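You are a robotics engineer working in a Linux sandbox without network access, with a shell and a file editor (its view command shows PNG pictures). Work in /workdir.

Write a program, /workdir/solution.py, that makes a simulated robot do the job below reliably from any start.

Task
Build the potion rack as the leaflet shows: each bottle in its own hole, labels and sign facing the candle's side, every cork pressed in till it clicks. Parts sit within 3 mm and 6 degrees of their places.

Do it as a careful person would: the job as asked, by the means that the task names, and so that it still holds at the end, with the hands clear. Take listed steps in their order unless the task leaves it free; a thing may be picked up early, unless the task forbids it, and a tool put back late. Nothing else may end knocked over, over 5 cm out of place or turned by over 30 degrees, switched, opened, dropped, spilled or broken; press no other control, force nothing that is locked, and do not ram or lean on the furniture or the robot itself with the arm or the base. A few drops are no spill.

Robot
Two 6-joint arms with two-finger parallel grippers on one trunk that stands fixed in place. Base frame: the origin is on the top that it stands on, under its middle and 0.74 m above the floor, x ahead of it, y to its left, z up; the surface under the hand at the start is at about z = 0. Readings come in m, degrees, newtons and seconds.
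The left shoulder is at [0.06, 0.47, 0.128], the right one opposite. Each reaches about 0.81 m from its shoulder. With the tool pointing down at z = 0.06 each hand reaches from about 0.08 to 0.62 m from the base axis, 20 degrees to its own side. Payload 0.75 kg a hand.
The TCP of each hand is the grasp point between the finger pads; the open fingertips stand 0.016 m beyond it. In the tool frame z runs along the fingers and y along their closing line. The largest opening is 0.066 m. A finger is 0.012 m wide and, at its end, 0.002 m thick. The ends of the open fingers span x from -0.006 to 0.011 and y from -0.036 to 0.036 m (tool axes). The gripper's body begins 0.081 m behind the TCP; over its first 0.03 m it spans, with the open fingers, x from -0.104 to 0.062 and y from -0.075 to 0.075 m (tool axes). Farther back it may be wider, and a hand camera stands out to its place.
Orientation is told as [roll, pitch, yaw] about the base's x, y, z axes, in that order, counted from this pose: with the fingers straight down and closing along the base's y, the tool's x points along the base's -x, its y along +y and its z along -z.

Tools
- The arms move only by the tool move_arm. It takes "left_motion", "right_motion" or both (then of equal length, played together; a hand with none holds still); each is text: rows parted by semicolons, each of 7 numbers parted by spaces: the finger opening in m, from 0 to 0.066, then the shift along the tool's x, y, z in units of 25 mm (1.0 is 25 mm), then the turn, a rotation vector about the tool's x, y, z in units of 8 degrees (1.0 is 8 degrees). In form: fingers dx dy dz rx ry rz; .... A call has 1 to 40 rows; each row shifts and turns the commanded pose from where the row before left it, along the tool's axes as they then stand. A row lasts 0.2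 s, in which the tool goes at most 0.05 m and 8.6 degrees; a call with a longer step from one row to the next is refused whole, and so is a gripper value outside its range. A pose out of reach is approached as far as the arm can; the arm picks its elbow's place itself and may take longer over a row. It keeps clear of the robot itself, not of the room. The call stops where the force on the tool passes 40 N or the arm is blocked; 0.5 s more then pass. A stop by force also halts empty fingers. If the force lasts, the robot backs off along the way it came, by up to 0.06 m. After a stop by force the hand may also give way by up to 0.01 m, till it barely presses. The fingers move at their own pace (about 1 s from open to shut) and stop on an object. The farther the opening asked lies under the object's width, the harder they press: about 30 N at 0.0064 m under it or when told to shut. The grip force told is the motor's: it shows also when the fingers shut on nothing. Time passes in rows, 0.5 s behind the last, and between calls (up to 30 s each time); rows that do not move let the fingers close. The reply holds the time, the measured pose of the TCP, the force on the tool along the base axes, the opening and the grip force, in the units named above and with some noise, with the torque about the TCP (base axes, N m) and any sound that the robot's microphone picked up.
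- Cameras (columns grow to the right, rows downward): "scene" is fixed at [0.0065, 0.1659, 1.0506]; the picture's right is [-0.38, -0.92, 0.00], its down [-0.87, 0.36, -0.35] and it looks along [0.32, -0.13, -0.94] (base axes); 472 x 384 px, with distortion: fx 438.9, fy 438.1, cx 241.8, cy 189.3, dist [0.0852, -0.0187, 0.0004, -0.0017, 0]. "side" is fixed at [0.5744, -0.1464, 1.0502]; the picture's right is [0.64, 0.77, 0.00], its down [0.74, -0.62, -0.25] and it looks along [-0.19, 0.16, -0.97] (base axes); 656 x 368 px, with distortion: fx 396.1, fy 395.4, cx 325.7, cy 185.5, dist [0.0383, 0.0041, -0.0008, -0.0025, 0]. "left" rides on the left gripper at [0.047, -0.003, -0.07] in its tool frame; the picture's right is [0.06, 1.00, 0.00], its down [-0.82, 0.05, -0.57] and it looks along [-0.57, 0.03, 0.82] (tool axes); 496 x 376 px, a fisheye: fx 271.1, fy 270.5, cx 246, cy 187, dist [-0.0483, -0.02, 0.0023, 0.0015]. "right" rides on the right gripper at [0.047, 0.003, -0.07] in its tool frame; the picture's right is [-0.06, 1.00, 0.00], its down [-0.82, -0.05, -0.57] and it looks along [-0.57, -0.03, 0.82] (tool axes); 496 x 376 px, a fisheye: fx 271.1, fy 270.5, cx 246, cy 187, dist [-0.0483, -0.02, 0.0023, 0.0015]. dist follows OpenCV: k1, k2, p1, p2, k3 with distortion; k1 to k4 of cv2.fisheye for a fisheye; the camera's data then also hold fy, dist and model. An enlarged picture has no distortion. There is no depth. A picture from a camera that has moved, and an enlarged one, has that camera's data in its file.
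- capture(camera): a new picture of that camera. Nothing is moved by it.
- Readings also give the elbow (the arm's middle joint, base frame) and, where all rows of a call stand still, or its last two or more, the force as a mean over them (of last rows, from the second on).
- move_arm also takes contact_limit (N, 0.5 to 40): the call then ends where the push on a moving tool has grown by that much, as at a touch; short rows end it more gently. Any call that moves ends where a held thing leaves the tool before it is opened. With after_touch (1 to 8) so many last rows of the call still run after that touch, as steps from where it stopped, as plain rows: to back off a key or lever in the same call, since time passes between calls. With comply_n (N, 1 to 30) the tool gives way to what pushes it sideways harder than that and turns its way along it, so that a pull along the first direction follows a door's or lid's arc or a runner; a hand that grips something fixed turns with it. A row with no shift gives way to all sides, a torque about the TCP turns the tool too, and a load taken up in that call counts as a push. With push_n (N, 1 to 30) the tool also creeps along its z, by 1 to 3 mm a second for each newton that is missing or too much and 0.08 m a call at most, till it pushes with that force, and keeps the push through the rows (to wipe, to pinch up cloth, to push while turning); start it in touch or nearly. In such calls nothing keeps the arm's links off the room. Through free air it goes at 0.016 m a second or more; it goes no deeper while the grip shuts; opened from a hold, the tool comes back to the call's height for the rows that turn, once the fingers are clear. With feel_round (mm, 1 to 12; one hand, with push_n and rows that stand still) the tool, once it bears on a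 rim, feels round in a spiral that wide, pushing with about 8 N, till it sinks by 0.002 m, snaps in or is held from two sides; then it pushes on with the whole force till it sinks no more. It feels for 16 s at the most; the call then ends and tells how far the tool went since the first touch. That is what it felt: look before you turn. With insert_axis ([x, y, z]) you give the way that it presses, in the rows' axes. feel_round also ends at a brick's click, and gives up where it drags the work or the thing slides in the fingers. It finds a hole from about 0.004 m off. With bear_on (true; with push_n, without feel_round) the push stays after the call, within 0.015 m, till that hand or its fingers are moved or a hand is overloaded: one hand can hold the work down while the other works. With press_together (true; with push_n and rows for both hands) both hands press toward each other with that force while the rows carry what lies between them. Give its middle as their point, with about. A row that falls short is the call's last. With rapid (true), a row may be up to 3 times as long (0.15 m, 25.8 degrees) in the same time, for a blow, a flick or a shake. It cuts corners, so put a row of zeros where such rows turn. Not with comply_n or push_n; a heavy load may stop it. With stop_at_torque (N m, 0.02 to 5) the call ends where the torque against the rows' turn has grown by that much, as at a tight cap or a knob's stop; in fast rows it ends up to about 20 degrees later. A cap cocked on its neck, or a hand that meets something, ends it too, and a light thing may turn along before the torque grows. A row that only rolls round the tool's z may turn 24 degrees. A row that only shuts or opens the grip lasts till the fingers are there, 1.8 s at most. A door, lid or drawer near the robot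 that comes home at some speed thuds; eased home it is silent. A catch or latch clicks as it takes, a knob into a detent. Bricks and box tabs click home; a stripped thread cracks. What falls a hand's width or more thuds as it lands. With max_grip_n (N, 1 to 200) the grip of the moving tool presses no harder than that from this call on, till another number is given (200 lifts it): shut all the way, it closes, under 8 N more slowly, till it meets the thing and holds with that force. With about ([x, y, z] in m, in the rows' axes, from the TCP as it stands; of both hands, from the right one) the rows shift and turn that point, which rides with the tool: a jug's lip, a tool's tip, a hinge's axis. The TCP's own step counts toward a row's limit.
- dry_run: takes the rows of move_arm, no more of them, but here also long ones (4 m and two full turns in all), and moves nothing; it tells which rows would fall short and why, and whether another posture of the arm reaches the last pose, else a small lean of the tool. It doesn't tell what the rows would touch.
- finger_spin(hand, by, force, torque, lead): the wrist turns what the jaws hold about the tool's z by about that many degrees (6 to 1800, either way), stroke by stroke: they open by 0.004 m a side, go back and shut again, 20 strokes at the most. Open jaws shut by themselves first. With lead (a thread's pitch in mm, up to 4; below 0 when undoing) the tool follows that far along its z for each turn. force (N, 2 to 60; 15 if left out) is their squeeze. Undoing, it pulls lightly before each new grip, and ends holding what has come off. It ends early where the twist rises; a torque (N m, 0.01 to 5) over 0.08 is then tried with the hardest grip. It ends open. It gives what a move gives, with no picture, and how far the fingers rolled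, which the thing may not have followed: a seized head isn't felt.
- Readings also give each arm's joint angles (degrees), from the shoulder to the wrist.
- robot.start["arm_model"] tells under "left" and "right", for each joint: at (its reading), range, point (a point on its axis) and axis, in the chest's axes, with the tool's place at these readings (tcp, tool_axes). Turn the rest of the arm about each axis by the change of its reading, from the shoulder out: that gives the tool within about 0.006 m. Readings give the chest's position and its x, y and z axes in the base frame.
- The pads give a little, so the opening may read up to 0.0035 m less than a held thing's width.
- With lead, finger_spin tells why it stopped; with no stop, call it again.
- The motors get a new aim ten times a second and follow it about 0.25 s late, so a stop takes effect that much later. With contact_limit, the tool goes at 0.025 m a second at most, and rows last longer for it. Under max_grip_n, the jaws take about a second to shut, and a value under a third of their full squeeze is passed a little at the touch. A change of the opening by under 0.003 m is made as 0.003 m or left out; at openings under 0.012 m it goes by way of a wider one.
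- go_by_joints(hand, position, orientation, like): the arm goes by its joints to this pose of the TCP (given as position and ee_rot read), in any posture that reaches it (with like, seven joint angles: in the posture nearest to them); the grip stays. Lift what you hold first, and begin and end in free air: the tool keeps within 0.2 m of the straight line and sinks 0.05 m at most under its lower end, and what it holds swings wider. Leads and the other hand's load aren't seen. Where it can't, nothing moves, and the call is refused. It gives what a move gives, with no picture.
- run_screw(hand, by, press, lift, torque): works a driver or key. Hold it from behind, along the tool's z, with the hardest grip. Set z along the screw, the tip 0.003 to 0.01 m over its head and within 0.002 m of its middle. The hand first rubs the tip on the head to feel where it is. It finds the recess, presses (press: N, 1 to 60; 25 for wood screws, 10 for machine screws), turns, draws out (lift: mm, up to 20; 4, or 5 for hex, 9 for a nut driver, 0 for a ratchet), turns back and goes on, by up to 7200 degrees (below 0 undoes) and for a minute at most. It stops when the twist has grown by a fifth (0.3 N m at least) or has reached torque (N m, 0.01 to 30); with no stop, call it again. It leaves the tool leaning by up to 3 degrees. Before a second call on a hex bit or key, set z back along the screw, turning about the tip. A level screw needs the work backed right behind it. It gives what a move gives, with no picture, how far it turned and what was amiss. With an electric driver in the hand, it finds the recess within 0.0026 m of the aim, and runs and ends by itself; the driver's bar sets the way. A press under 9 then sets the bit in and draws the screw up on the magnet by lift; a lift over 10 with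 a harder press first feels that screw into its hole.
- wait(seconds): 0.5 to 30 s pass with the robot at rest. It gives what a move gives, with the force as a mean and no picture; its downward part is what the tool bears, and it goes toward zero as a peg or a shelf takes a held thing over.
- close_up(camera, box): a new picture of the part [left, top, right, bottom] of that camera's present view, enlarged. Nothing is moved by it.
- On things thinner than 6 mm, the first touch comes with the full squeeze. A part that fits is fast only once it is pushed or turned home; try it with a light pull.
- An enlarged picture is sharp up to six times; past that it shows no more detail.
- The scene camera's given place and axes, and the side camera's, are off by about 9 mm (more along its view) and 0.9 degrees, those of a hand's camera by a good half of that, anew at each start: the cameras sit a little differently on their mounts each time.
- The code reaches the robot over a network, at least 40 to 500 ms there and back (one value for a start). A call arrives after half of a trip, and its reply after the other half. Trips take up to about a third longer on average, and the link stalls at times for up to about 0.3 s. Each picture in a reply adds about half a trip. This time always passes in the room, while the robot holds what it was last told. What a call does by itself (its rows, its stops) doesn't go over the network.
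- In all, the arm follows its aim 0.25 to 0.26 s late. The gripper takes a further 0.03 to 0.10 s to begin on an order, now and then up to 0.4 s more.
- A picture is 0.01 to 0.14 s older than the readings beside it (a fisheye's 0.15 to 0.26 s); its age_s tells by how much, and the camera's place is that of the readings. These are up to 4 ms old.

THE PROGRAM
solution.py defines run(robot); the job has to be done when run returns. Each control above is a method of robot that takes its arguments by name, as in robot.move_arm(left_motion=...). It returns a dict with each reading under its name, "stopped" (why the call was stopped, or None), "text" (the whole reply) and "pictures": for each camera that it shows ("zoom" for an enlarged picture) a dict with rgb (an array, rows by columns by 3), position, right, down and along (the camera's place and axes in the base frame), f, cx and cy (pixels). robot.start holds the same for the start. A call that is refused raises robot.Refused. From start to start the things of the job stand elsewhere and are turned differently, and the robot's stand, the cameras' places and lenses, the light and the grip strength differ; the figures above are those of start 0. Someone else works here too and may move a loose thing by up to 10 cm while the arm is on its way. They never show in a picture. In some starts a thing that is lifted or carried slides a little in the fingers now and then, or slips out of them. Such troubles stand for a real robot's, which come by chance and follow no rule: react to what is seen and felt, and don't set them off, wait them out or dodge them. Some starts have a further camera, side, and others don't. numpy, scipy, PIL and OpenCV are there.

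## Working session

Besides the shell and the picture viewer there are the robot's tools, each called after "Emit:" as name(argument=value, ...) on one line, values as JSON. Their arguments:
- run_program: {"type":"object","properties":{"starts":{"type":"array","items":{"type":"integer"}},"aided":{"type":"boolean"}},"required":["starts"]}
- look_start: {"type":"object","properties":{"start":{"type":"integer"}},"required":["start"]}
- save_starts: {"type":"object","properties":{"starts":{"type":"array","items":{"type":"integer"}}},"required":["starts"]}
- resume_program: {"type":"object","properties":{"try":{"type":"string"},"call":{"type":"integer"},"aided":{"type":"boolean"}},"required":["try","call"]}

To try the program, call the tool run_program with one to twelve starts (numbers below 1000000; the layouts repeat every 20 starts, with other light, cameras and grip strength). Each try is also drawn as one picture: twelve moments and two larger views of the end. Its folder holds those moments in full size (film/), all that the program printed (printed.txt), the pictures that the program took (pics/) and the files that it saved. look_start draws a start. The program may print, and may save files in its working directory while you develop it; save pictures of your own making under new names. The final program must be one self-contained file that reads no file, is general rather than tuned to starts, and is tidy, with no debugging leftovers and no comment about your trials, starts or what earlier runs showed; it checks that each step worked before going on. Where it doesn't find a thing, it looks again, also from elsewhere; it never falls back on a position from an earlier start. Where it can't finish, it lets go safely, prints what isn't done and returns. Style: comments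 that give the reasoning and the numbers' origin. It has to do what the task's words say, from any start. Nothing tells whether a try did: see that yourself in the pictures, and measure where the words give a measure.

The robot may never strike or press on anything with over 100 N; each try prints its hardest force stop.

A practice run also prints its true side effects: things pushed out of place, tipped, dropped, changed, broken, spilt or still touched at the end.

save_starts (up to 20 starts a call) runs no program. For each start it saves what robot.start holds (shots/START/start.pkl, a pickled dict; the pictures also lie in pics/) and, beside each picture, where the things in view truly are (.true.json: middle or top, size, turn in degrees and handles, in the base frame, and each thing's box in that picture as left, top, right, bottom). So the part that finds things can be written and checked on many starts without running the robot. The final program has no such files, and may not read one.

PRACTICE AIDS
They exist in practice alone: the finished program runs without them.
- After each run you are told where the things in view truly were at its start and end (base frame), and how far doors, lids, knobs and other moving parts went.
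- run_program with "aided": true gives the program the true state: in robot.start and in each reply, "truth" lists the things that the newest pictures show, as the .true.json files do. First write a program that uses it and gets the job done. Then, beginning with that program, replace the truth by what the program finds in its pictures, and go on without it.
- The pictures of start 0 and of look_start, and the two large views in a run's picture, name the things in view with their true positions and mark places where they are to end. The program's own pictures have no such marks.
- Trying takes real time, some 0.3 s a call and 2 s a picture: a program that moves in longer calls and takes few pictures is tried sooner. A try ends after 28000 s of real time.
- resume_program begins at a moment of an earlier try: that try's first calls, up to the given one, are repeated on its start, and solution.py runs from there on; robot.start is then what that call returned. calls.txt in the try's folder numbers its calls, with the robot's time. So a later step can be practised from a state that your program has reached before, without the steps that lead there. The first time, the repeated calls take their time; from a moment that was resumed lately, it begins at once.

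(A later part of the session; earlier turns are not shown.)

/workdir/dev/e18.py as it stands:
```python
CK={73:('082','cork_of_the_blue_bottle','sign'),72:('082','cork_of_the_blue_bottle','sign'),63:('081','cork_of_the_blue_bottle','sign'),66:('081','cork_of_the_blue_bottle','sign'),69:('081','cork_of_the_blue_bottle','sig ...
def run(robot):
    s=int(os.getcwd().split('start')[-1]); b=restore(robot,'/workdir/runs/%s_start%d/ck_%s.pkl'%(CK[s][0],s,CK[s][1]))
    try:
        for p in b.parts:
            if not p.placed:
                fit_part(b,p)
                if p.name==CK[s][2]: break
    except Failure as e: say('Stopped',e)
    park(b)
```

```bash
cd /workdir && ls runs/090_start95/ov | awk -F_ '$1>263 && $1<322' | tr '\n' ' '; grep -A8 "^def gap" src/10_math.py; python3 ov.py 090_start95 3 0.62 "^(26[4-9]|27.|28[0-4]|31.|320)_"; grep -E "^(26[4-9]|27.|28[0-4]) " runs/090_start95/servo.txt | awk '{print $1,$2,$3,$5,"q",$18,$19,$20,"a",$24,$25,$26,"F",$30,$31,$32}'; for d in runs/08[12]_start* runs/090_start*; do awk '/CHECKPOINT left_end/{f=1} f' $d/log.txt | grep -v -E "head pan" | grep -E "pre shelf|at grasp|hold shelf" | head -3 | sed -E 's/pre shelf/pre/; s/hold shelf/hold/; s/at grasp \[[^]]*\]/at/; s/ +/ /g' | tr '\n' ' '; echo; done
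```

```text
269_pre_shelf.jpg 283_hold_shelf.jpg 292_pre_shelf.jpg 297_pre_shelf.jpg 302_pre_shelf.jpg 307_pre_shelf.jpg 311_tile.jpg 314_inspect_shelf.jpg 317_inspect_shelf.jpg 320_inspect_shelf.jpg def gap(A, B):
    """The d with nudge(B, d) == A."""
    return np.r_[rotvec(A[:3, :3] @ B[:3, :3].T), A[:3, 3] - B[:3, 3]]


def blend(A, B, t):
    return nudge(A, gap(B, A) * t)


6
264 left go/follow/drive 18 q -24.837 101.424 98.324 a -24.5 102.565 98.276 F 5.4 -2.9 2.1
265 right go/follow/drive 14 q 70.725 47.373 67.614 a 70.763 47.597 66.582 F -1.9 -7.7 -0.1
270 right pick/move/drive 3 q 70.758 46.596 68.599 a 70.764 46.902 68.73 F 1.7 1.7 2.9
271 right pick/move/drive 3 q 70.721 45.421 70.137 a 70.716 45.678 69.966 F 0.9 1.7 1.5
272 right advance/pick/steer 1 q 70.767 45.416 70.294 a 70.716 46.568 70.102 F 0.6 1.8 0.4
273 right advance/pick/steer 1 q 70.768 45.38 70.451 a 70.658 46.994 70.102 F 0.6 1.0 -1.8
274 right advance/pick/steer 1 q 70.758 45.431 70.375 a 70.55 47.288 69.636 F -1.2 -3.5 -1.5
275 right advance/pick/steer 1 q 70.637 45.442 70.209 a 70.437 47.536 69.4 F 0.1 1.9 -2.5
276 right advance/pick/steer 1 q 70.66 45.49 70.236 a 70.437 47.793 69.848 F 2.7 8.3 -0.9
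277 right advance/pick/steer 1 q 70.636 45.476 70.353 a 70.437 48.048 70.125 F 2.6 8.1 -2.2
278 right advance/pick/fingers 3 q 70.62 45.688 70.648 a 70.437 48.048 70.125 F 0.9 2.6 0.5
279 right pick/move/drive 6 q 70.67 47.281 67.977 a 70.491 49.805 66.845 F -0.4 -1.5 -4.6
284 right go/follow/drive 39 q 43.113 71.501 105.004 a 43.113 71.501 105.004 F 1.1 0.5 3.2
 pre 0.62 0.6 385 [-0.04 -0.08 0. -0.29 0.1 -0.57]  at[ 0.14 0.2 -0.11 -0.44 0.12 -0.84]  hold 0.97 0.93 [-0.03 -0.06 -0.09 -0.08 -0.1 0.02] 0.0136 
 pre 0.71 0.67 426 [-0.03 -0.02 0.01 0.22 -0.25 -0.3 ]  at[ 0.02 0.27 -0.07 0.16 0.42 -2.17]  hold 0.95 0.93 [-0.12 0.07 0.06 -0.28 -0.15 -0.19] 0.0134 
 pre 0.79 0.71 452 [-0.01 0.01 -0.07 -0.02 0.16 -0.33]  at[-0.08 0.14 0.08 0.12 -0.66 -1.03]  hold 0.93 0.87 [ 0.1 -0.04 0.15 -0.17 -0.11 -0.35] 0.0136 
 pre 0.83 0.76 372 [-0.04 -0.05 -0.02 0.73 0.03 -0.28]  at[-0.2 -0.27 -0.33 0.28 0.04 0.29]  hold 0.92 0.81 [-0.34 0.14 0.06 0.12 0.04 -0.04] 0.0136 
 pre 0.64 0.62 407 [-0.08 0.01 0.06 -0.28 0.09 -0.21]  at[ 0.47 0.13 -0.13 0.88 0.66 -0.23]  hold 0.98 0.94 [-0.38 0.11 -0.01 -0.09 -0.03 -0.11] 0.0136 
 pre 0.75 0.72 456 [-0.02 0.05 -0.09 0.34 -0.01 -0.22]  at[ 0.17 -0.05 -0.24 -0.29 -0.2 -0.11]  hold 0.94 0.85 [-0.09 0.03 0.22 0.4 -0.17 -0.08] 0.0136 
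 pre 0.58 0.57 354 [-0.03 -0.03 -0.02 -0.16 0.26 -0.29]  at[ 0.18 0.05 -0.02 0.65 0.48 -0.14]  hold 0.97 0.94 [-0.07 -0.12 0.05 -0.02 -0.2 -0.13] 0.0137 
 pre 0.71 0.66 447 [ 0.02 -0.12 -0. -0.25 0.01 0.18]  at[-0.03 0.06 0.04 -0.49 -0.11 -1.2 ]  hold 0.93 0.9 [ 0.24 0. 0.02 -0.26 -0.3 0.55] 0.0137 
 pre 0.79 0.74 493 [-0.04 -0.06 0.01 -0.26 0.35 -0.08]  at[ 0.09 0.34 -0.12 -0.09 0.31 -0.34]  hold 0.96 0.92 [-0.2 0.07 0.07 -0.21 -0.09 -0.16] 0.0137 
 pre 0.8 0.75 487 [-0.01 0.02 0.01 0.19 -0.01 0.09]  at[-0.03 -0.08 0.31 -0.14 0.3 -1.02]  hold 0.93 0.89 [-0.19 0.27 0.4 0.97 -0.08 -0.09] 0.0137 
 pre 0.72 0.67 453 [ 0. 0.02 0.04 -0.19 0.13 -0.1 ]  at[-0.06 0.15 -0.04 -0.39 -0.55 -0.92]  hold 0.92 0.89 [-0.08 0.3 0.05 0.49 -0.03 -0.31] 0.0135 
 pre 0.65 0.61 426 [-0.01 -0.09 0.07 -0.26 -0.13 -0.49]  at[-0.13 -0.12 0.13 0.06 -0.23 -0.87]  hold 0.96 0.9 [ 0.07 0.01 0.07 0.2 -0.04 -0.22] 0.0136 
 pre 0.79 0.72 473 [-0.09 0.02 -0.07 0.05 -0.12 -0.59]  at[ 0.14 0.14 0.15 -0.34 0.15 -0.53]  hold 0.93 0.88 [ 0.06 -0.04 0.32 0.24 -0.13 0.22] 0.0137 
 pre 0.8 0.75 493 [-0.05 -0.01 0.04 0.46 0.33 0.26]  at[ 0.01 -0.11 -0.11 0.26 -0.44 -0.57]  hold 0.92 0.82 [-0.16 0.05 0.3 0.31 -0.15 -0.15] 0.0136 
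 pre 0.82 0.76 459 [-0.07 -0.06 -0.01 0.61 0.09 -0.21]  at[-0.12 0.16 -0.33 -0.21 -0.37 -0.86]  hold 0.84 0.79 [-0.33 0.04 -0.15 0.38 -0.04 0.01] 0.0135 
 pre 0.65 0.6 385 [ 0.01 -0.07 0.03 0.07 -0.1 -0.07]  hold 0.97 0.91 [-0.07 0.25 -0.01 -0.18 -0.15 0.05] 0.0137  hold 0.93 0.89 [-0.19 0.05 -0.04 0.14 0.26 -0.35] 0.0137 
 pre 0.77 0.72 459 [-0.04 -0.03 0.08 0.35 -0.11 -0.16]  at[ 0.05 0.02 -0.01 0.46 -0.16 -1.12]  hold 0.92 0.87 [-0.08 0.11 0.14 0.07 -0.07 0.01] 0.0137 
 pre 0.64 0.61 406 [ 0.02 -0.09 0.02 -0.51 0.03 -0.02]  at[-0.13 -0.08 -0.18 -0.03 -0.41 -1.16]  hold 0.94 0.88 [ 0.07 0.02 -0.17 0.04 -0.03 -0.1 ] 0.0137 
 pre 0.65 0.63 414 [-0.05 -0.05 0.01 0.06 0.13 -0.08]  at[ 0.24 0.29 -0.47 -0.24 -0.32 -0.39]  hold 0.96 0.93 [ 0.2 -0.12 -0.31 0.08 -0.23 0.27] 0.0136 
 pre 0.82 0.76 430 [ 0. 0.05 0.02 0.38 0.33 -0.34]  at[ 0.13 -0.15 -0.09 -0.04 -0.09 -0.17]  hold 0.9 0.85 [-0.26 -0.01 0. 0.09 0.03 0.61] 0.0137 
 pre 0.67 0.64 419 [ 0.02 -0.1 0.03 -0.58 -0.44 -0.25]  at[-0.11 0.02 0.13 0.16 0.74 -0.72]  hold 0.96 0.92 [ 0.02 0.05 0.24 0.05 -0.1 0.2 ] 0.0137 
 pre 0.59 0.58 414 [-0.06 -0.2 -0.02 -0.11 -0.04 -0.43]  at[ 0.17 0.1 0.08 -0.02 0.46 -1.02]  hold 0.9 0.84 [-0.41 -0.05 0.04 0.16 -0.14 -0.16] 0.0136 
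 pre 0.76 0.68 424 [-0.08 0.06 -0.01 0.06 0.06 -0.38]  at[-0.02 -0.09 0.37 0.35 -0.05 -0.6 ]  hold 0.94 0.9 [ 0.15 -0.1 0.44 0.08 -0.03 0.21] 0.0136 
 pre 0.81 0.76 434 [ 0.02 -0.1 -0. -0.09 -0.07 0.13]  at[ 0.15 -0.15 -0.23 0.77 0.22 -0.75]  hold 0.93 0.91 [-0.18 0.22 -0.31 -0.07 0.02 -0.19] 0.0136 
 pre 0.71 0.65 331 [-0.03 0.05 -0.02 -0.23 0.07 -0.45]  at[-0.04 -0.27 0.15 0.96 0.03 -0.44]  hold 0.95 0.91 [ 0.62 0.09 0.19 -0.12 -0.1 0. ] 0.0137 
 pre 0.74 0.67 455 [ 0. -0.03 -0. 0.36 0.07 -0.19]  at[ 0.05 -0.14 -0.17 0.28 0.27 -0.73]  hold 0.9 0.86 [-0.06 -0.01 -0.28 0.19 -0.09 -0.21] 0.0137 
 pre 0.75 0.69 443 [-0.03 -0.15 0.04 -0.34 0.17 -0.17]  at[ 0.14 -0.11 0.1 -0.34 0.66 -0.42]  hold 0.97 0.91 [0.05 0.08 0.11 0.53 0.03 0.47] 0.0138 
 pre 0.75 0.7 445 [ 0.06 -0.1 0.02 -0.15 0.07 0.06]  at[-0.03 0.04 -0.22 0.16 0.34 -1.15]  hold 0.96 0.93 [ 0.1 0.26 -0.13 -0.2 -0.12 0.36] 0.0135 
 pre 0.69 0.64 433 [ 0.01 -0.04 0.03 -0.29 0.49 0.05]  at[-0.01 -0. 0.14 0.66 -1. -1.17]  hold 0.96 0.9 [ 0.03 -0.07 0.09 0.06 -0.12 -0.07] 0.0135 
 pre 0.72 0.64 446 [-0. -0.11 -0.05 0.22 -0.12 -0.19]  at[ 0.1 0.04 0.02 -0.18 0.03 -0.37]  hold 0.93 0.88 [-0.06 0.04 -0.04 0.11 -0.11 0.13] 0.0137 
 pre 0.62 0.6 408 [ 0.03 -0.14 -0.04 0.03 -0.01 -0.03]  at[ 0.24 -0.2 -0.01 -0.02 0.67 0.65]  hold 0.93 0.9 [-0.88 -0.13 0.12 -0.23 0.02 -0.38] 0.0136 
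 pre 0.6 0.57 311 [-0.04 -0.07 -0.02 -0.11 -0.17 0.05]  at[ 0.15 -0.08 0.19 -0.21 0.2 -0.39]  hold 0.96 0.87 [ 0.43 -0.26 0.05 -0.32 -0.13 0.25] 0.0136 
 pre 0.88 0.81 448 [ 0.01 0.03 -0.04 -0.14 0.33 -0.26]  at[ 0.09 0.14 -0.1 -0.4 -0.44 -0.73]  hold 0.89 0.86 [-0.15 0.14 -0.24 -0.17 0.05 0.39] 0.0136 
 pre 0.81 0.76 501 [-0.12 0.05 -0.01 0.35 0.12 -0.16]  at[-0.08 0.01 0.09 -0.58 0.94 0.86]  hold 0.91 0.88 [ 0.02 -0.06 0.17 0.06 -0.06 0.19] 0.0136 
 pre 0.81 0.77 494 [-0.04 -0.05 -0.08 0.42 -0.16 -0.14]  at[ 0.06 0.24 -0.48 0.97 -0.19 -0.25]  hold 0.87 0.82 [-0.15 0.05 -0.16 0.45 -0.05 0.23] 0.0135 
 pre 0.61 0.58 342 [ 0.03 -0.13 0.04 -0.34 -0.06 -0.25]  at[ 0. 0.22 0.14 -0.35 -0.59 -2.9 ]  hold 0.97 0.9 [ 0.02 0.52 -0.01 -0.62 -0. 3.52] 0.0137 
```

View /workdir/pics/m.png

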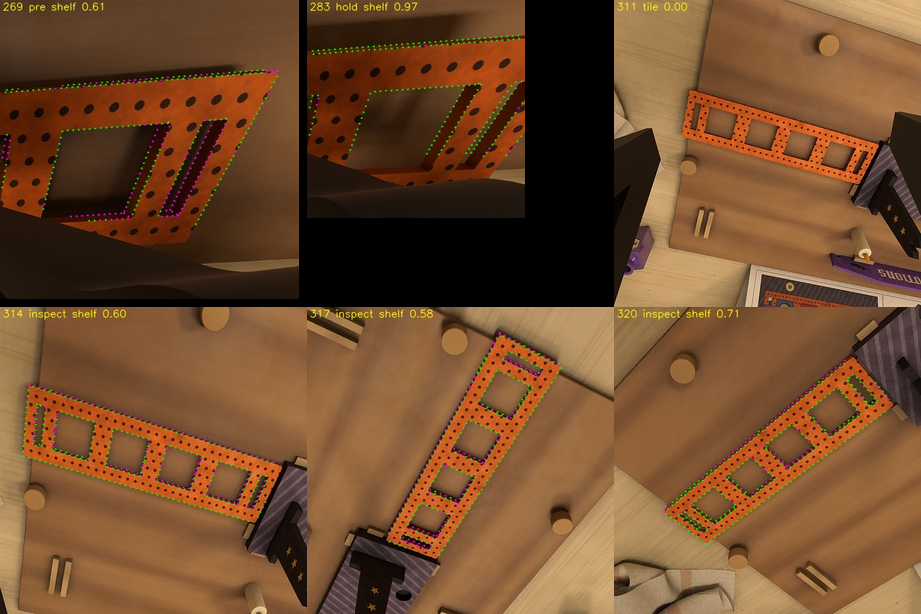

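```bash
cd /workdir && cat src/62_kinds.py && cat e18.py && cat hooks.py
```

```text
# ------------------------------------------------------------------ parts and ways to hold them

PINCH = np.array([2.5, 0, 11]) * MM     # the middle of the patch that grips, 5 mm behind the fingertips
TIPS = np.array([2.8, 0, 16]) * MM      # the middle of the shut fingertips
# T is the tool's pose in the part's frame. A rough grasp serves only to get a part out of a tight spot.
Grasp = collections.namedtuple("Grasp", "T width cost rough")
# What gives a part away in a picture: colours, the point where they centre, their spread (mm), their least share.
Mark = collections.namedtuple("Mark", "tones point size share")
LEANS = np.array([0, 10, -10, 20, -20, 30, -30, 38, -38, 45, -45, 52, -52, 60, -60])
LEVEL = np.array([75, -75, 90, -90, 105, -105])         # for a part that lies
OVER = np.array([120, -120, 135, -135, 145, -145])      # for one that stands on its head


def grasps(point, yaws, width, leans, cost=0.0, back=0.0, rough=False):
    """Grasps at a point (mm), closing along the part's y turned by each yaw, and leaning about that line. The
    fingers stay back by so many mm from their usual depth."""
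    turns = [rot("zy", yaw, lean) @ DOWN for yaw in yaws for lean in leans]
    return [Grasp(pose(R, np.multiply(point, MM) - R @ (PINCH + back * MM * EZ)), width * MM, cost + rough, rough)
            for R in turns]


class Kind:
    """entry is how far above its place (mm) a part first meets what takes it, and rests are the ways in which it
    can be at rest, each at several yaws. The shape is the same after each of so many turns about its z."""

    def __init__(self, name, shape, entry, ways, rests, mark, turns):
        self.name, self.shape, self.entry, self.rests, self.mark = name, shape, entry * MM, rests, mark
        self.grasps = [g for g in ways if shape.distance(apply(g.T, BODY_POINTS)).min() > 8 * MM]
        self.turns = np.array([pose(rot("z", 360 * i / turns)) for i in range(turns)])
        self.round, self.flat = turns > 4, np.ptp(shape.points, axis=0)[:2].min() < 0.01
        spans = [np.linspace(a, b, 2 + int((b - a) / 0.006)) for a, b in zip(shape.points.min(0), shape.points.max(0))]
        grid = np.array(list(itertools.product(*spans)))
        points = np.r_[shape.edges[:, :3], grid[np.abs(shape.distance(grid) + 2 * MM) < 2.5 * MM]]
        self.skin = points[np.unique((points / 0.004).round(), axis=0, return_index=True)[1]]


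def any_yaw(R, span=360, step=15):
    return [rot("z", yaw) @ R for yaw in range(0, span, step)]


SIDES, FACES = (0, 180), (90, 270)
UPRIGHT, LYING = np.eye(3), rot("y", 90)
QUARTERS = [pose(R) for R in any_yaw(UPRIGHT, step=90)]
# An end is held by its faces; only one that has fallen flat is taken by its edges, with the very fingertips.
END_GRASPS = (grasps((0, 0, 65), SIDES, 6, LEANS) + grasps((0, 0, 90), SIDES, 6, LEANS, 1.0)
              + grasps((0, 0, 50), FACES, 28, np.r_[LEANS[7:], LEVEL], 6.0, back=5))
END_KIND = Kind("end", END, 9, END_GRASPS, [any_yaw(rot("x", 90), step=10)], Mark(["black"], EZ * 0.04, 14, 0.5), 2)
SHELF_KIND = Kind("shelf", SHELF, 96, grasps((0, 0, 1), SIDES, 15, LEANS[:7]), [any_yaw(UPRIGHT, 180, 6)],
                  Mark(["orange"], SHELF.middle, 50, 0.5), 2)
SIGN_RESTS = [[rot("z", yaw) for yaw in range(-60, 61, 6)], any_yaw(LYING, step=6)]
SIGN_KIND = Kind("sign", SIGN, 22, grasps((0, 0, 24), FACES, 4, LEANS), SIGN_RESTS,
                 Mark(["purple"], SIGN.middle, 40, 0.4), 2)
BOTTLE_GRASPS = (grasps((0, 0, 42), SIDES + FACES, 30, np.r_[LEANS, LEVEL])
                 + grasps((0, 0, 13), SIDES + FACES, 30, LEVEL, rough=True)
                 + grasps((0, 0, 64), range(0, 360, 30), 20, LEANS[:9], rough=True))        # by the lip
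BOTTLE_KIND = Kind("bottle", BOTTLE, 22, BOTTLE_GRASPS, [any_yaw(UPRIGHT, 90), any_yaw(LYING)],
                   Mark(COLOURS, EZ * 0.04, 12, 0.05), 4)
# Distance is what one camera tells worst, and with the tool leaning back that would be sideways to the neck.
CORK_GRASPS = ([grasps((0, 0, 15), [0], 19, [lean], 2 * ramp(lean, 5, -20))[0] for lean in LEANS]
               + grasps((0, 0, 13), [0], 19, LEVEL) + grasps((0, 0, 9), [0], 19, OVER, back=0.5))
CORK_KIND = Kind("cork", CORK, 8, CORK_GRASPS, [[UPRIGHT], [rot("y", 180)], any_yaw(LYING, step=30)],
                 Mark(["tan"], CORK.middle, 7, 0.5), 24)
CANDLE_GRASPS = (grasps((0, 0, 32), [0], 16, np.r_[LEANS, LEVEL], back=1.5)
                 + grasps((0, 0, 6), [0], 16, LEVEL, back=2, rough=True))
CANDLE_KIND = Kind("candle", CANDLE, 9, CANDLE_GRASPS, [[UPRIGHT], any_yaw(LYING)],
                   Mark(["flame"], EZ * 0.051, 4, 0.02), 24)


class Part:
    """place is its pose in the finished rack, from the middle of the plinth's top; hosts are the parts that take
    it there, if other than the plinth."""

    def __init__(self, name, kind, place, hosts=(), T=None, colour=None):
        self.name, self.kind, self.shape, self.T, self.colour = name, kind, kind.shape, T, colour
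        self.votes = None                           # for a bottle's label being on each of its faces
        self.rested, self.last_seen = T, None       # its pose when last at rest; where it was before it got lost
        self.place, self.hosts, self.placed = shift(*np.multiply(place, MM)), hosts, False
        self.turns = kind.turns if kind.round else kind.turns[:1]       # in which it may be set in its place

    @property
    def middle(self):
        return apply(self.T, self.shape.middle)

    def label_known(self):
        return self.votes is None or np.sum(self.votes > 0) == 1 or np.sum(self.votes < 0) == 3

    def lose(self):
        self.last_seen, self.T, self.placed = self.middle, None, False
        if self.kind is END_KIND:       # from now on its two faces can't be told apart
            self.turns = self.kind.turns


def kit(plinth):
    """The parts in the leaflet's order. The bottles run from left to right as in COLOURS, 46 mm apart."""
    ends = [Part(name + " end", END_KIND, (12, 97 * side, -9), T=plinth @ END_AT[side])
            for name, side in (("right", -1), ("left", 1))]
    shelf = Part("shelf", SHELF_KIND, (12, 0, 18), ends, plinth @ SHELF_AT)
    bottles = [Part(c + " bottle", BOTTLE_KIND, (12, 69 - 46 * i, 0), [shelf], colour=c)
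               for i, c in enumerate(COLOURS)]
    corks = [Part(f"cork of the {b.name}", CORK_KIND, b.place[:3, 3] / MM + (0, 0, 58), [b]) for b in bottles]
    sign = Part("sign", SIGN_KIND, (12, 0, 92), ends, plinth @ SIGN_AT)
    return [*ends, shelf, *bottles, *corks, sign, Part("candle", CANDLE_KIND, (-29, -62, -9))]cat: e18.py: No such file or directory
```

```bash
cd /workdir && cat src/72_plan.py src/80_job.py
```

```text
# ------------------------------------------------------------------ choosing hand and grasp

Hold = collections.namedtuple("Hold", "cost T opening")     # T is the part's pose, turned as suits the hand best
Move = collections.namedtuple("Move", "arm grasp start end final")
HOVER = 0.028           # how high above the mouth of its place a part is brought, with room for the arm's sag
MOVE_COST = 3.0         # as against a strained arm, a leaning tool or a tight fit, which cost up to about 3 each
GRAZE = 3 * MM          # as a last resort the hand may come that much too close, since it gives way by more


def standoff(part, grasp):
    """How far back along the tool's z the fingertips are clear of the part, with 2 cm to spare."""
    points = apply(inv(grasp.T), part.kind.skin)
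    return 0.036 - points[np.abs(points[:, 0]) < 0.035, 2].min()


class Stand:
    """A part at one pose, or at several that look alike, and what it costs to hold it there in each of some ways
    (arm, grasp). The part leaves or comes upright by rise, and the hand along its own z. The costs begin as lower
    bounds, and take in the obstacles when hold is asked."""

    def __init__(self, part, poses, ways, obstacles, rise=0.03, lean_cost=6):
        self.part, self.poses, self.ways, self.obstacles, self.rise = part, poses, ways, obstacles, rise
        self.tools, self.bounds, self.holds = poses @ np.array([grasp.T for _, grasp in ways])[:, None], 0, {}
        floor, strain = apply(poses[0], part.shape.points)[:, 2].min(), []
        for arm, own in itertools.groupby(range(len(ways)), lambda way: ways[way][0]):
            tools = self.tools[list(own)]
            reach = np.maximum(arm.strain(shift(z=rise) @ tools), arm.strain(tools @ shift(z=-0.05)))
            strain += list(arm.strain(tools) + 0.8 * reach)
        up = self.tools[..., 2, :]
        lowest = (up[..., :3] @ HAND_CORNERS.T).min(-1) + up[..., 3]
        # The fingers must close level on the part, or they would roll it.
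        self.charge(np.where(lowest > min(floor, BOARD_TOP) - GRAZE, strain, math.inf)
                    + lean_cost * (1 + up[..., 2]) + 6 * np.abs(up[..., 1]))

    def charge(self, extra):
        self.bounds = self.bounds + extra
        self.costs = self.bounds.min(1)

    def hold(self, way):
        if way not in self.holds:
            (arm, grasp), best = self.ways[way], Hold(math.inf, None, None)
            for k, play in itertools.product(np.argsort(self.bounds[way]), (16 * MM, 9 * MM)):
                cost, opening = self.bounds[way][k] + 0.5 * (play < 0.01), min(grasp.width + play, 0.066)
                if cost < best.cost:
                    cost += self.crowding(self.tools[way, k], grasp, opening) + self.blindness(arm, self.tools[way, k])
                    if cost < best.cost and arm.reaches(self.tools[way, k]):
                        best = Hold(cost, self.poses[k], opening)
            self.holds[way], self.costs[way] = best, best.cost
        return self.holds[way]

    def crowding(self, tool, grasp, opening):
        back, least = standoff(self.part, grasp), math.inf
        for T in (tool, tool @ shift(z=-back / 2), tool @ shift(z=-back), raised(tool, self.rise)):
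            least = min(least, self.obstacles.hand(T, opening))
            if least < -GRAZE:
                return math.inf
        return 3 * ramp(least, 5 * MM, 0) ** 2 + 15 * ramp(least, 0, -GRAZE)

    def blindness(self, arm, tool):
        """A cost for something standing between the camera and the part, at the grasp or drawn back from it."""
        eyes = arm.mount()[:3, 3] - np.outer([0, 0.05], EZ)
        sights = apply(tool, np.linspace(eyes, 0.25 * eyes, 14).reshape(-1, 3))
        return 1.5 * ramp(self.obstacles.clearance(sights), 6 * MM, 0)


def cloth_cost(bench, stand):
    """A cost for fingertips that would come down on a cloth and pinch it along with the part."""
    sides = np.array([[grasp.width / 2 + 8 * MM] for _, grasp in stand.ways])[..., None] * stand.tools[..., :3, 1]
    tips = (stand.tools @ np.r_[TIPS, 1])[..., :3] + np.array([sides, -sides])
    beside = HEMS.distance(apply(inv(bench.plinth), tips).reshape(-1, 3)).reshape(tips.shape[:-1])
    return 10 * ramp(beside.min(0), 5 * MM, -20 * MM)


def free_spots(bench, part):
    """Spots on the board, and how much room is left round a part that is set down on each."""
    grid = itertools.product(np.arange(-0.12, 0.1, 0.015), np.arange(-0.27, 0.28, 0.015), [0])
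    spots = apply(bench.plinth @ BOARD_AT, list(grid))
    things = [(PLINTH, bench.plinth), bench.fixed[1]] + bench.things(part)
    return spots, np.min([shape.distance(apply(inv(T), spots)) for shape, T in things], 0) - part.shape.radius


def stages(bench, part, ways, obstacles):
    """Stands on free spots of the board, where a part can be set down to be taken anew."""
    spots, room = free_spots(bench, part)
    rests = [R for R in sum(part.kind.rests, []) if not (part.kind.flat and R[2, 2] > 0.9)]     # it would topple
    stands = []
    for x, y in ((-0.1, 0), (-0.07, 0.15), (-0.07, -0.15), (0, 0.23), (0, -0.23), (-0.1, 0.26), (-0.1, -0.26)):
        worth = np.minimum(room, 0.04) - 0.25 * np.linalg.norm(spots - apply(bench.plinth, (x, y, 0)), axis=1)
        for R in rests if room[worth.argmax()] > 0.003 else []:
            foot = np.r_[(R @ part.shape.middle)[:2], (part.shape.points @ R[2]).min()]
            stands.append(Stand(part, pose(R, spots[worth.argmax()] - foot) @ part.kind.turns, ways, obstacles))
    return stands


def cheapest_chain(start, goal, between, may_finish):
    """The cheapest moves from start to goal, three at most, as (cost, [(stand, way, stand), ...])."""
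    stands, extra = [start] + between, MOVE_COST + np.array([grasp.cost for _, grasp in start.ways])
    barred = np.array([0 if may_finish(stand) else math.inf for stand in stands])
    while True:
        costs, to_go, layers = np.array([stand.costs for stand in stands]), None, []
        for _ in range(3):
            arrive = goal.costs[None] if to_go is None else costs[1:] + to_go[1:, None]
            leave = costs + extra + arrive.min(0, initial=math.inf) + (barred[:, None] if to_go is None else 0)
            to_go = leave.min(1)
            layers.append((to_go[0], leave, arrive))
        count = int(np.argmin([layer[0] for layer in layers]))
        if math.isinf(layers[count][0]):
            return math.inf, []
        at, chain = 0, []
        for i in range(count, -1, -1):
            way = layers[i][1][at].argmin()
            after = layers[i][2][:, way].argmin() + 1
            chain.append((stands[at], way, stands[after] if i else goal))
            at = after
        unsure = [(stand, way) for a, way, b in chain for stand in (a, b) if way not in stand.holds]
        if not unsure:
            return layers[count][0], chain
        unsure[0][0].hold(unsure[0][1])


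def next_move(bench, part):
    """The first move of the cheapest way to bring a part to its place, from where it is or as it is held."""
    kind, obstacles, holder = part.kind, bench.obstacles(None, part), bench.holder(part)
    ways = [(arm, grasp) for arm in bench.arms for grasp in kind.grasps]
    ways += [(holder, holder.grasp._replace(T=inv(holder.hold), cost=0))] if holder else []
    start = Stand(part, part.T @ part.turns, ways, obstacles)
    goal = Stand(part, bench.place_of(part) @ part.turns, ways, obstacles, kind.entry + HOVER, 15)
    start.charge(cloth_cost(bench, start))
    goal.charge(np.array([[math.inf if grasp.rough else 0] for _, grasp in ways]))
    if holder:
        start.costs[:], start.costs[-1] = math.inf, 0
        start.holds[len(ways) - 1] = Hold(0, part.T, holder.opening)

    def may_finish(stand):
        """A stand's turns ignore where a part's face is, which only an upright part can make up for."""
        return part.label_known() if stand is start else len(part.turns) > 1 or tilt_of(stand.poses[0]) < 1

    cost, chain = cheapest_chain(start, goal, [], may_finish)
    barred = start if holder and holder.regrip else None
    if cost > 2 * MOVE_COST or barred:
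        between = stages(bench, part, ways, obstacles)
        chain = cheapest_chain(start, goal, between, lambda at: at is not barred and may_finish(at))[1] or chain
    if not chain:
        raise Failure("no hand can bring the " + part.name + " to its place")
    print('plan', part.name, round(cost, 2), [(ways[w][0].side, Rotation.from_matrix(ways[w][1].T[:3,:3]@DOWN).as_euler('ZXY',degrees=True).round()[::2].tolist(), round(float(a.hold(w).cost), 1), round(float(b.hold(w).cost), 1), (b.hold(w).T[:3, 3] * 1000).round().tolist(), round(tilt_of(b.hold(w).T))) for a, w, b in chain])
    _, way, end = chain[0]
    return Move(*ways[way], start.hold(way), end.hold(way), end is goal)

# ------------------------------------------------------------------ the job

def advance(bench, part):
    """Take a part one move nearer to its place."""
    if not bench.holder(part):
        if is_plugged(bench, part):
            return press_home(bench, part)
        if part.colour:
            read_label(bench, part)
        if is_engaged(bench, part) and part.label_known():
            check_placed(bench, part)
            accept(bench, part)
            if part.placed or is_plugged(bench, part):
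                return
        try:
            move = next_move(bench, part)
        except Failure:
            part.lose()
            raise
        with move.arm.trying(move.start.T @ move.grasp.T):
            pick(bench, move, part)
    try:
        move = next_move(bench, part)
    except Failure:
        arm = bench.holder(part)
        lay_aside(bench, arm)
        return refind(bench, arm, part)
    with move.arm.trying(move.end.T @ move.grasp.T):
        (set_in if move.final else put_down)(bench, move)


def recover(bench):
    """Bring the record of what is where in line with what the fingers hold."""
    for arm in bench.arms:
        arm.note(arm.robot.wait(seconds=0.5))
        if arm.held:
            arm.held.T = arm.T @ arm.hold
            if not arm.grips(arm.grasp.width):
                arm.held.lose()
                arm.held = None


def allot_corks(bench):
    """The corks are all alike: each bottle gets the one that lies most on its own side."""
    corks = [part for part in bench.parts if part.kind is CORK_KIND]
    for cork, T in zip(corks, sorted((cork.T for cork in corks), key=lambda T: 1 if T is None else -T[1, 3])):
        cork.T = T


def fit_part(bench, part):
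    """Move a part till it is in its place. That takes up to three moves; the other turns are for mishaps."""
    for _ in range(14):
        if part.T is None:
            seek(bench, part)
        try:
            advance(bench, part)
        except (Failure, bench.arms[0].robot.Refused) as failure:
            say("Trying anew:", failure)
            recover(bench)
        if part.placed:
            return
    raise Failure("the " + part.name + " could not be set in its place")


def build(bench):
    for part in bench.parts:
        if not part.placed:
            fit_part(bench, part)


def prepare(bench):
    """Learn the arms' errors and find all the parts."""
    for arm in bench.arms:
        arm.sync()
        bench.go(arm, arm.home)
    calibrate(bench)
    search(bench, bench.plinth[:3, 3])
    allot_corks(bench)


def lay_aside(bench, arm):
    """Set what is held down on the freest spot of the board, as it hangs in the fingers."""
    part, T = arm.held, arm.T @ arm.hold
    spots, room = free_spots(bench, part)
    points = apply(T, part.shape.points)
    foot = np.r_[points[:, :2].mean(0), points[:, 2].min()]
    poses = [shift(*spot - foot) @ T for spot in spots]
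    T = poses[np.argmin(arm.strain(poses @ inv(arm.hold)) - 200 * room)]
    bench.travel(arm, raised(T, HOVER) @ inv(arm.hold))
    lower(arm, arm.hold, T, 4 * MM)
    let_go(arm, 0.066, standoff(part, arm.grasp))


def park(bench):
    """Leave the hands empty and clear of the work."""
    for arm in sorted(bench.arms, key=lambda arm: not arm.held):
        for _ in range(3):
            try:
                if arm.held:
                    lay_aside(bench, arm)
                bench.go(arm, arm.home)
                break
            except (Failure, arm.robot.Refused) as failure:
                say("The", arm.side, "hand is held up:", failure)
                arm.sync()
                arm.move(raised(arm.T, 0.04))


def run(robot):
    bench = Bench(robot)
    try:
        prepare(bench)
        build(bench)
    except (Failure, robot.Refused) as failure:
        say("Stopped:", failure)
        say("Not done:", ", ".join(part.name for part in bench.parts if not part.placed) or "everything")
    park(bench)
```

```bash
cd /workdir && ls; ls src dev; cat src/hooks.py 2>/dev/null; cat build.py; ls runs | tail -15
```

```text
build.py
dev
mont.py
ov.py
pics
runs
shots
show.py
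solution.py
src
src_056
src_065
src_070
src_081
src_090
start0
summ.py
summ.txt
summ2.py
dev:
a1.pkl
a1.py
a2.py
a3.py
a4.py
c1.py
c2.py
col.py
e1.py
e10.py
e11.py
e12.py
e13.py
e14.py
e15.py
e16.py
e17.py
e18.py
e19.py
e2.py
e3.py
e4.py
e5.py
e6.py
e7.py
e8.py
e9.py
ed.py
f1.py
g1.py
g2.py
hooks.py
kin.py
lib.py
m1.py
m2.py
meas.py
okbad.pkl
p1.py
p2.py
r1.py
r2.py
r3.py
r4.py
r5.py
r6.py
r9.py
rect.py
s1.py
s2.py
s3.py
s4.py
s5.py
s6.py
s7.py
s8.py
s9.py
seg.sh
st.py
stack.py
sv.py
t1.py
t2.py
t3.py
t4.py
t5.py
t6.py
unused.py
w1.py
w2.py
w3.py
w4.py
w5.py
x_base.py

src:
10_math.py
20_shapes.py
30_parts.py
40_vision.py
50_arm.py
55_calibrate.py
60_room.py
62_kinds.py
70_bench.py
71_start.py
72_plan.py
73_search.py
75_hands.py
80_job.py
import glob,sys,re
parts=[open(f).read() for f in sorted(glob.glob('/workdir/src/*.py'))]
if sys.argv[1:]==['final']:
    text=''.join(l for l in '\n'.join(parts).splitlines(True) if not re.match(r'\s*(print|snap)\(',l)).replace('say(','print(')
    compile(text,'solution.py','exec')
    for i,l in enumerate(text.split('\n')):
        if len(l)>120: print('long',i+1,len(l))
else:
    parts+=[open('/workdir/dev/'+f).read() for f in sys.argv[1:]]
    if 'hooks.py' in sys.argv: parts.append('run=guarded(run)\n')
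    text='\n'.join(parts)
open('/workdir/solution.py','w').write(text)
087_start64
088_start63
089_start66
090_start84
090_start85
090_start86
090_start87
090_start88
090_start89
090_start90
090_start91
090_start92
090_start93
090_start94
090_start95
```

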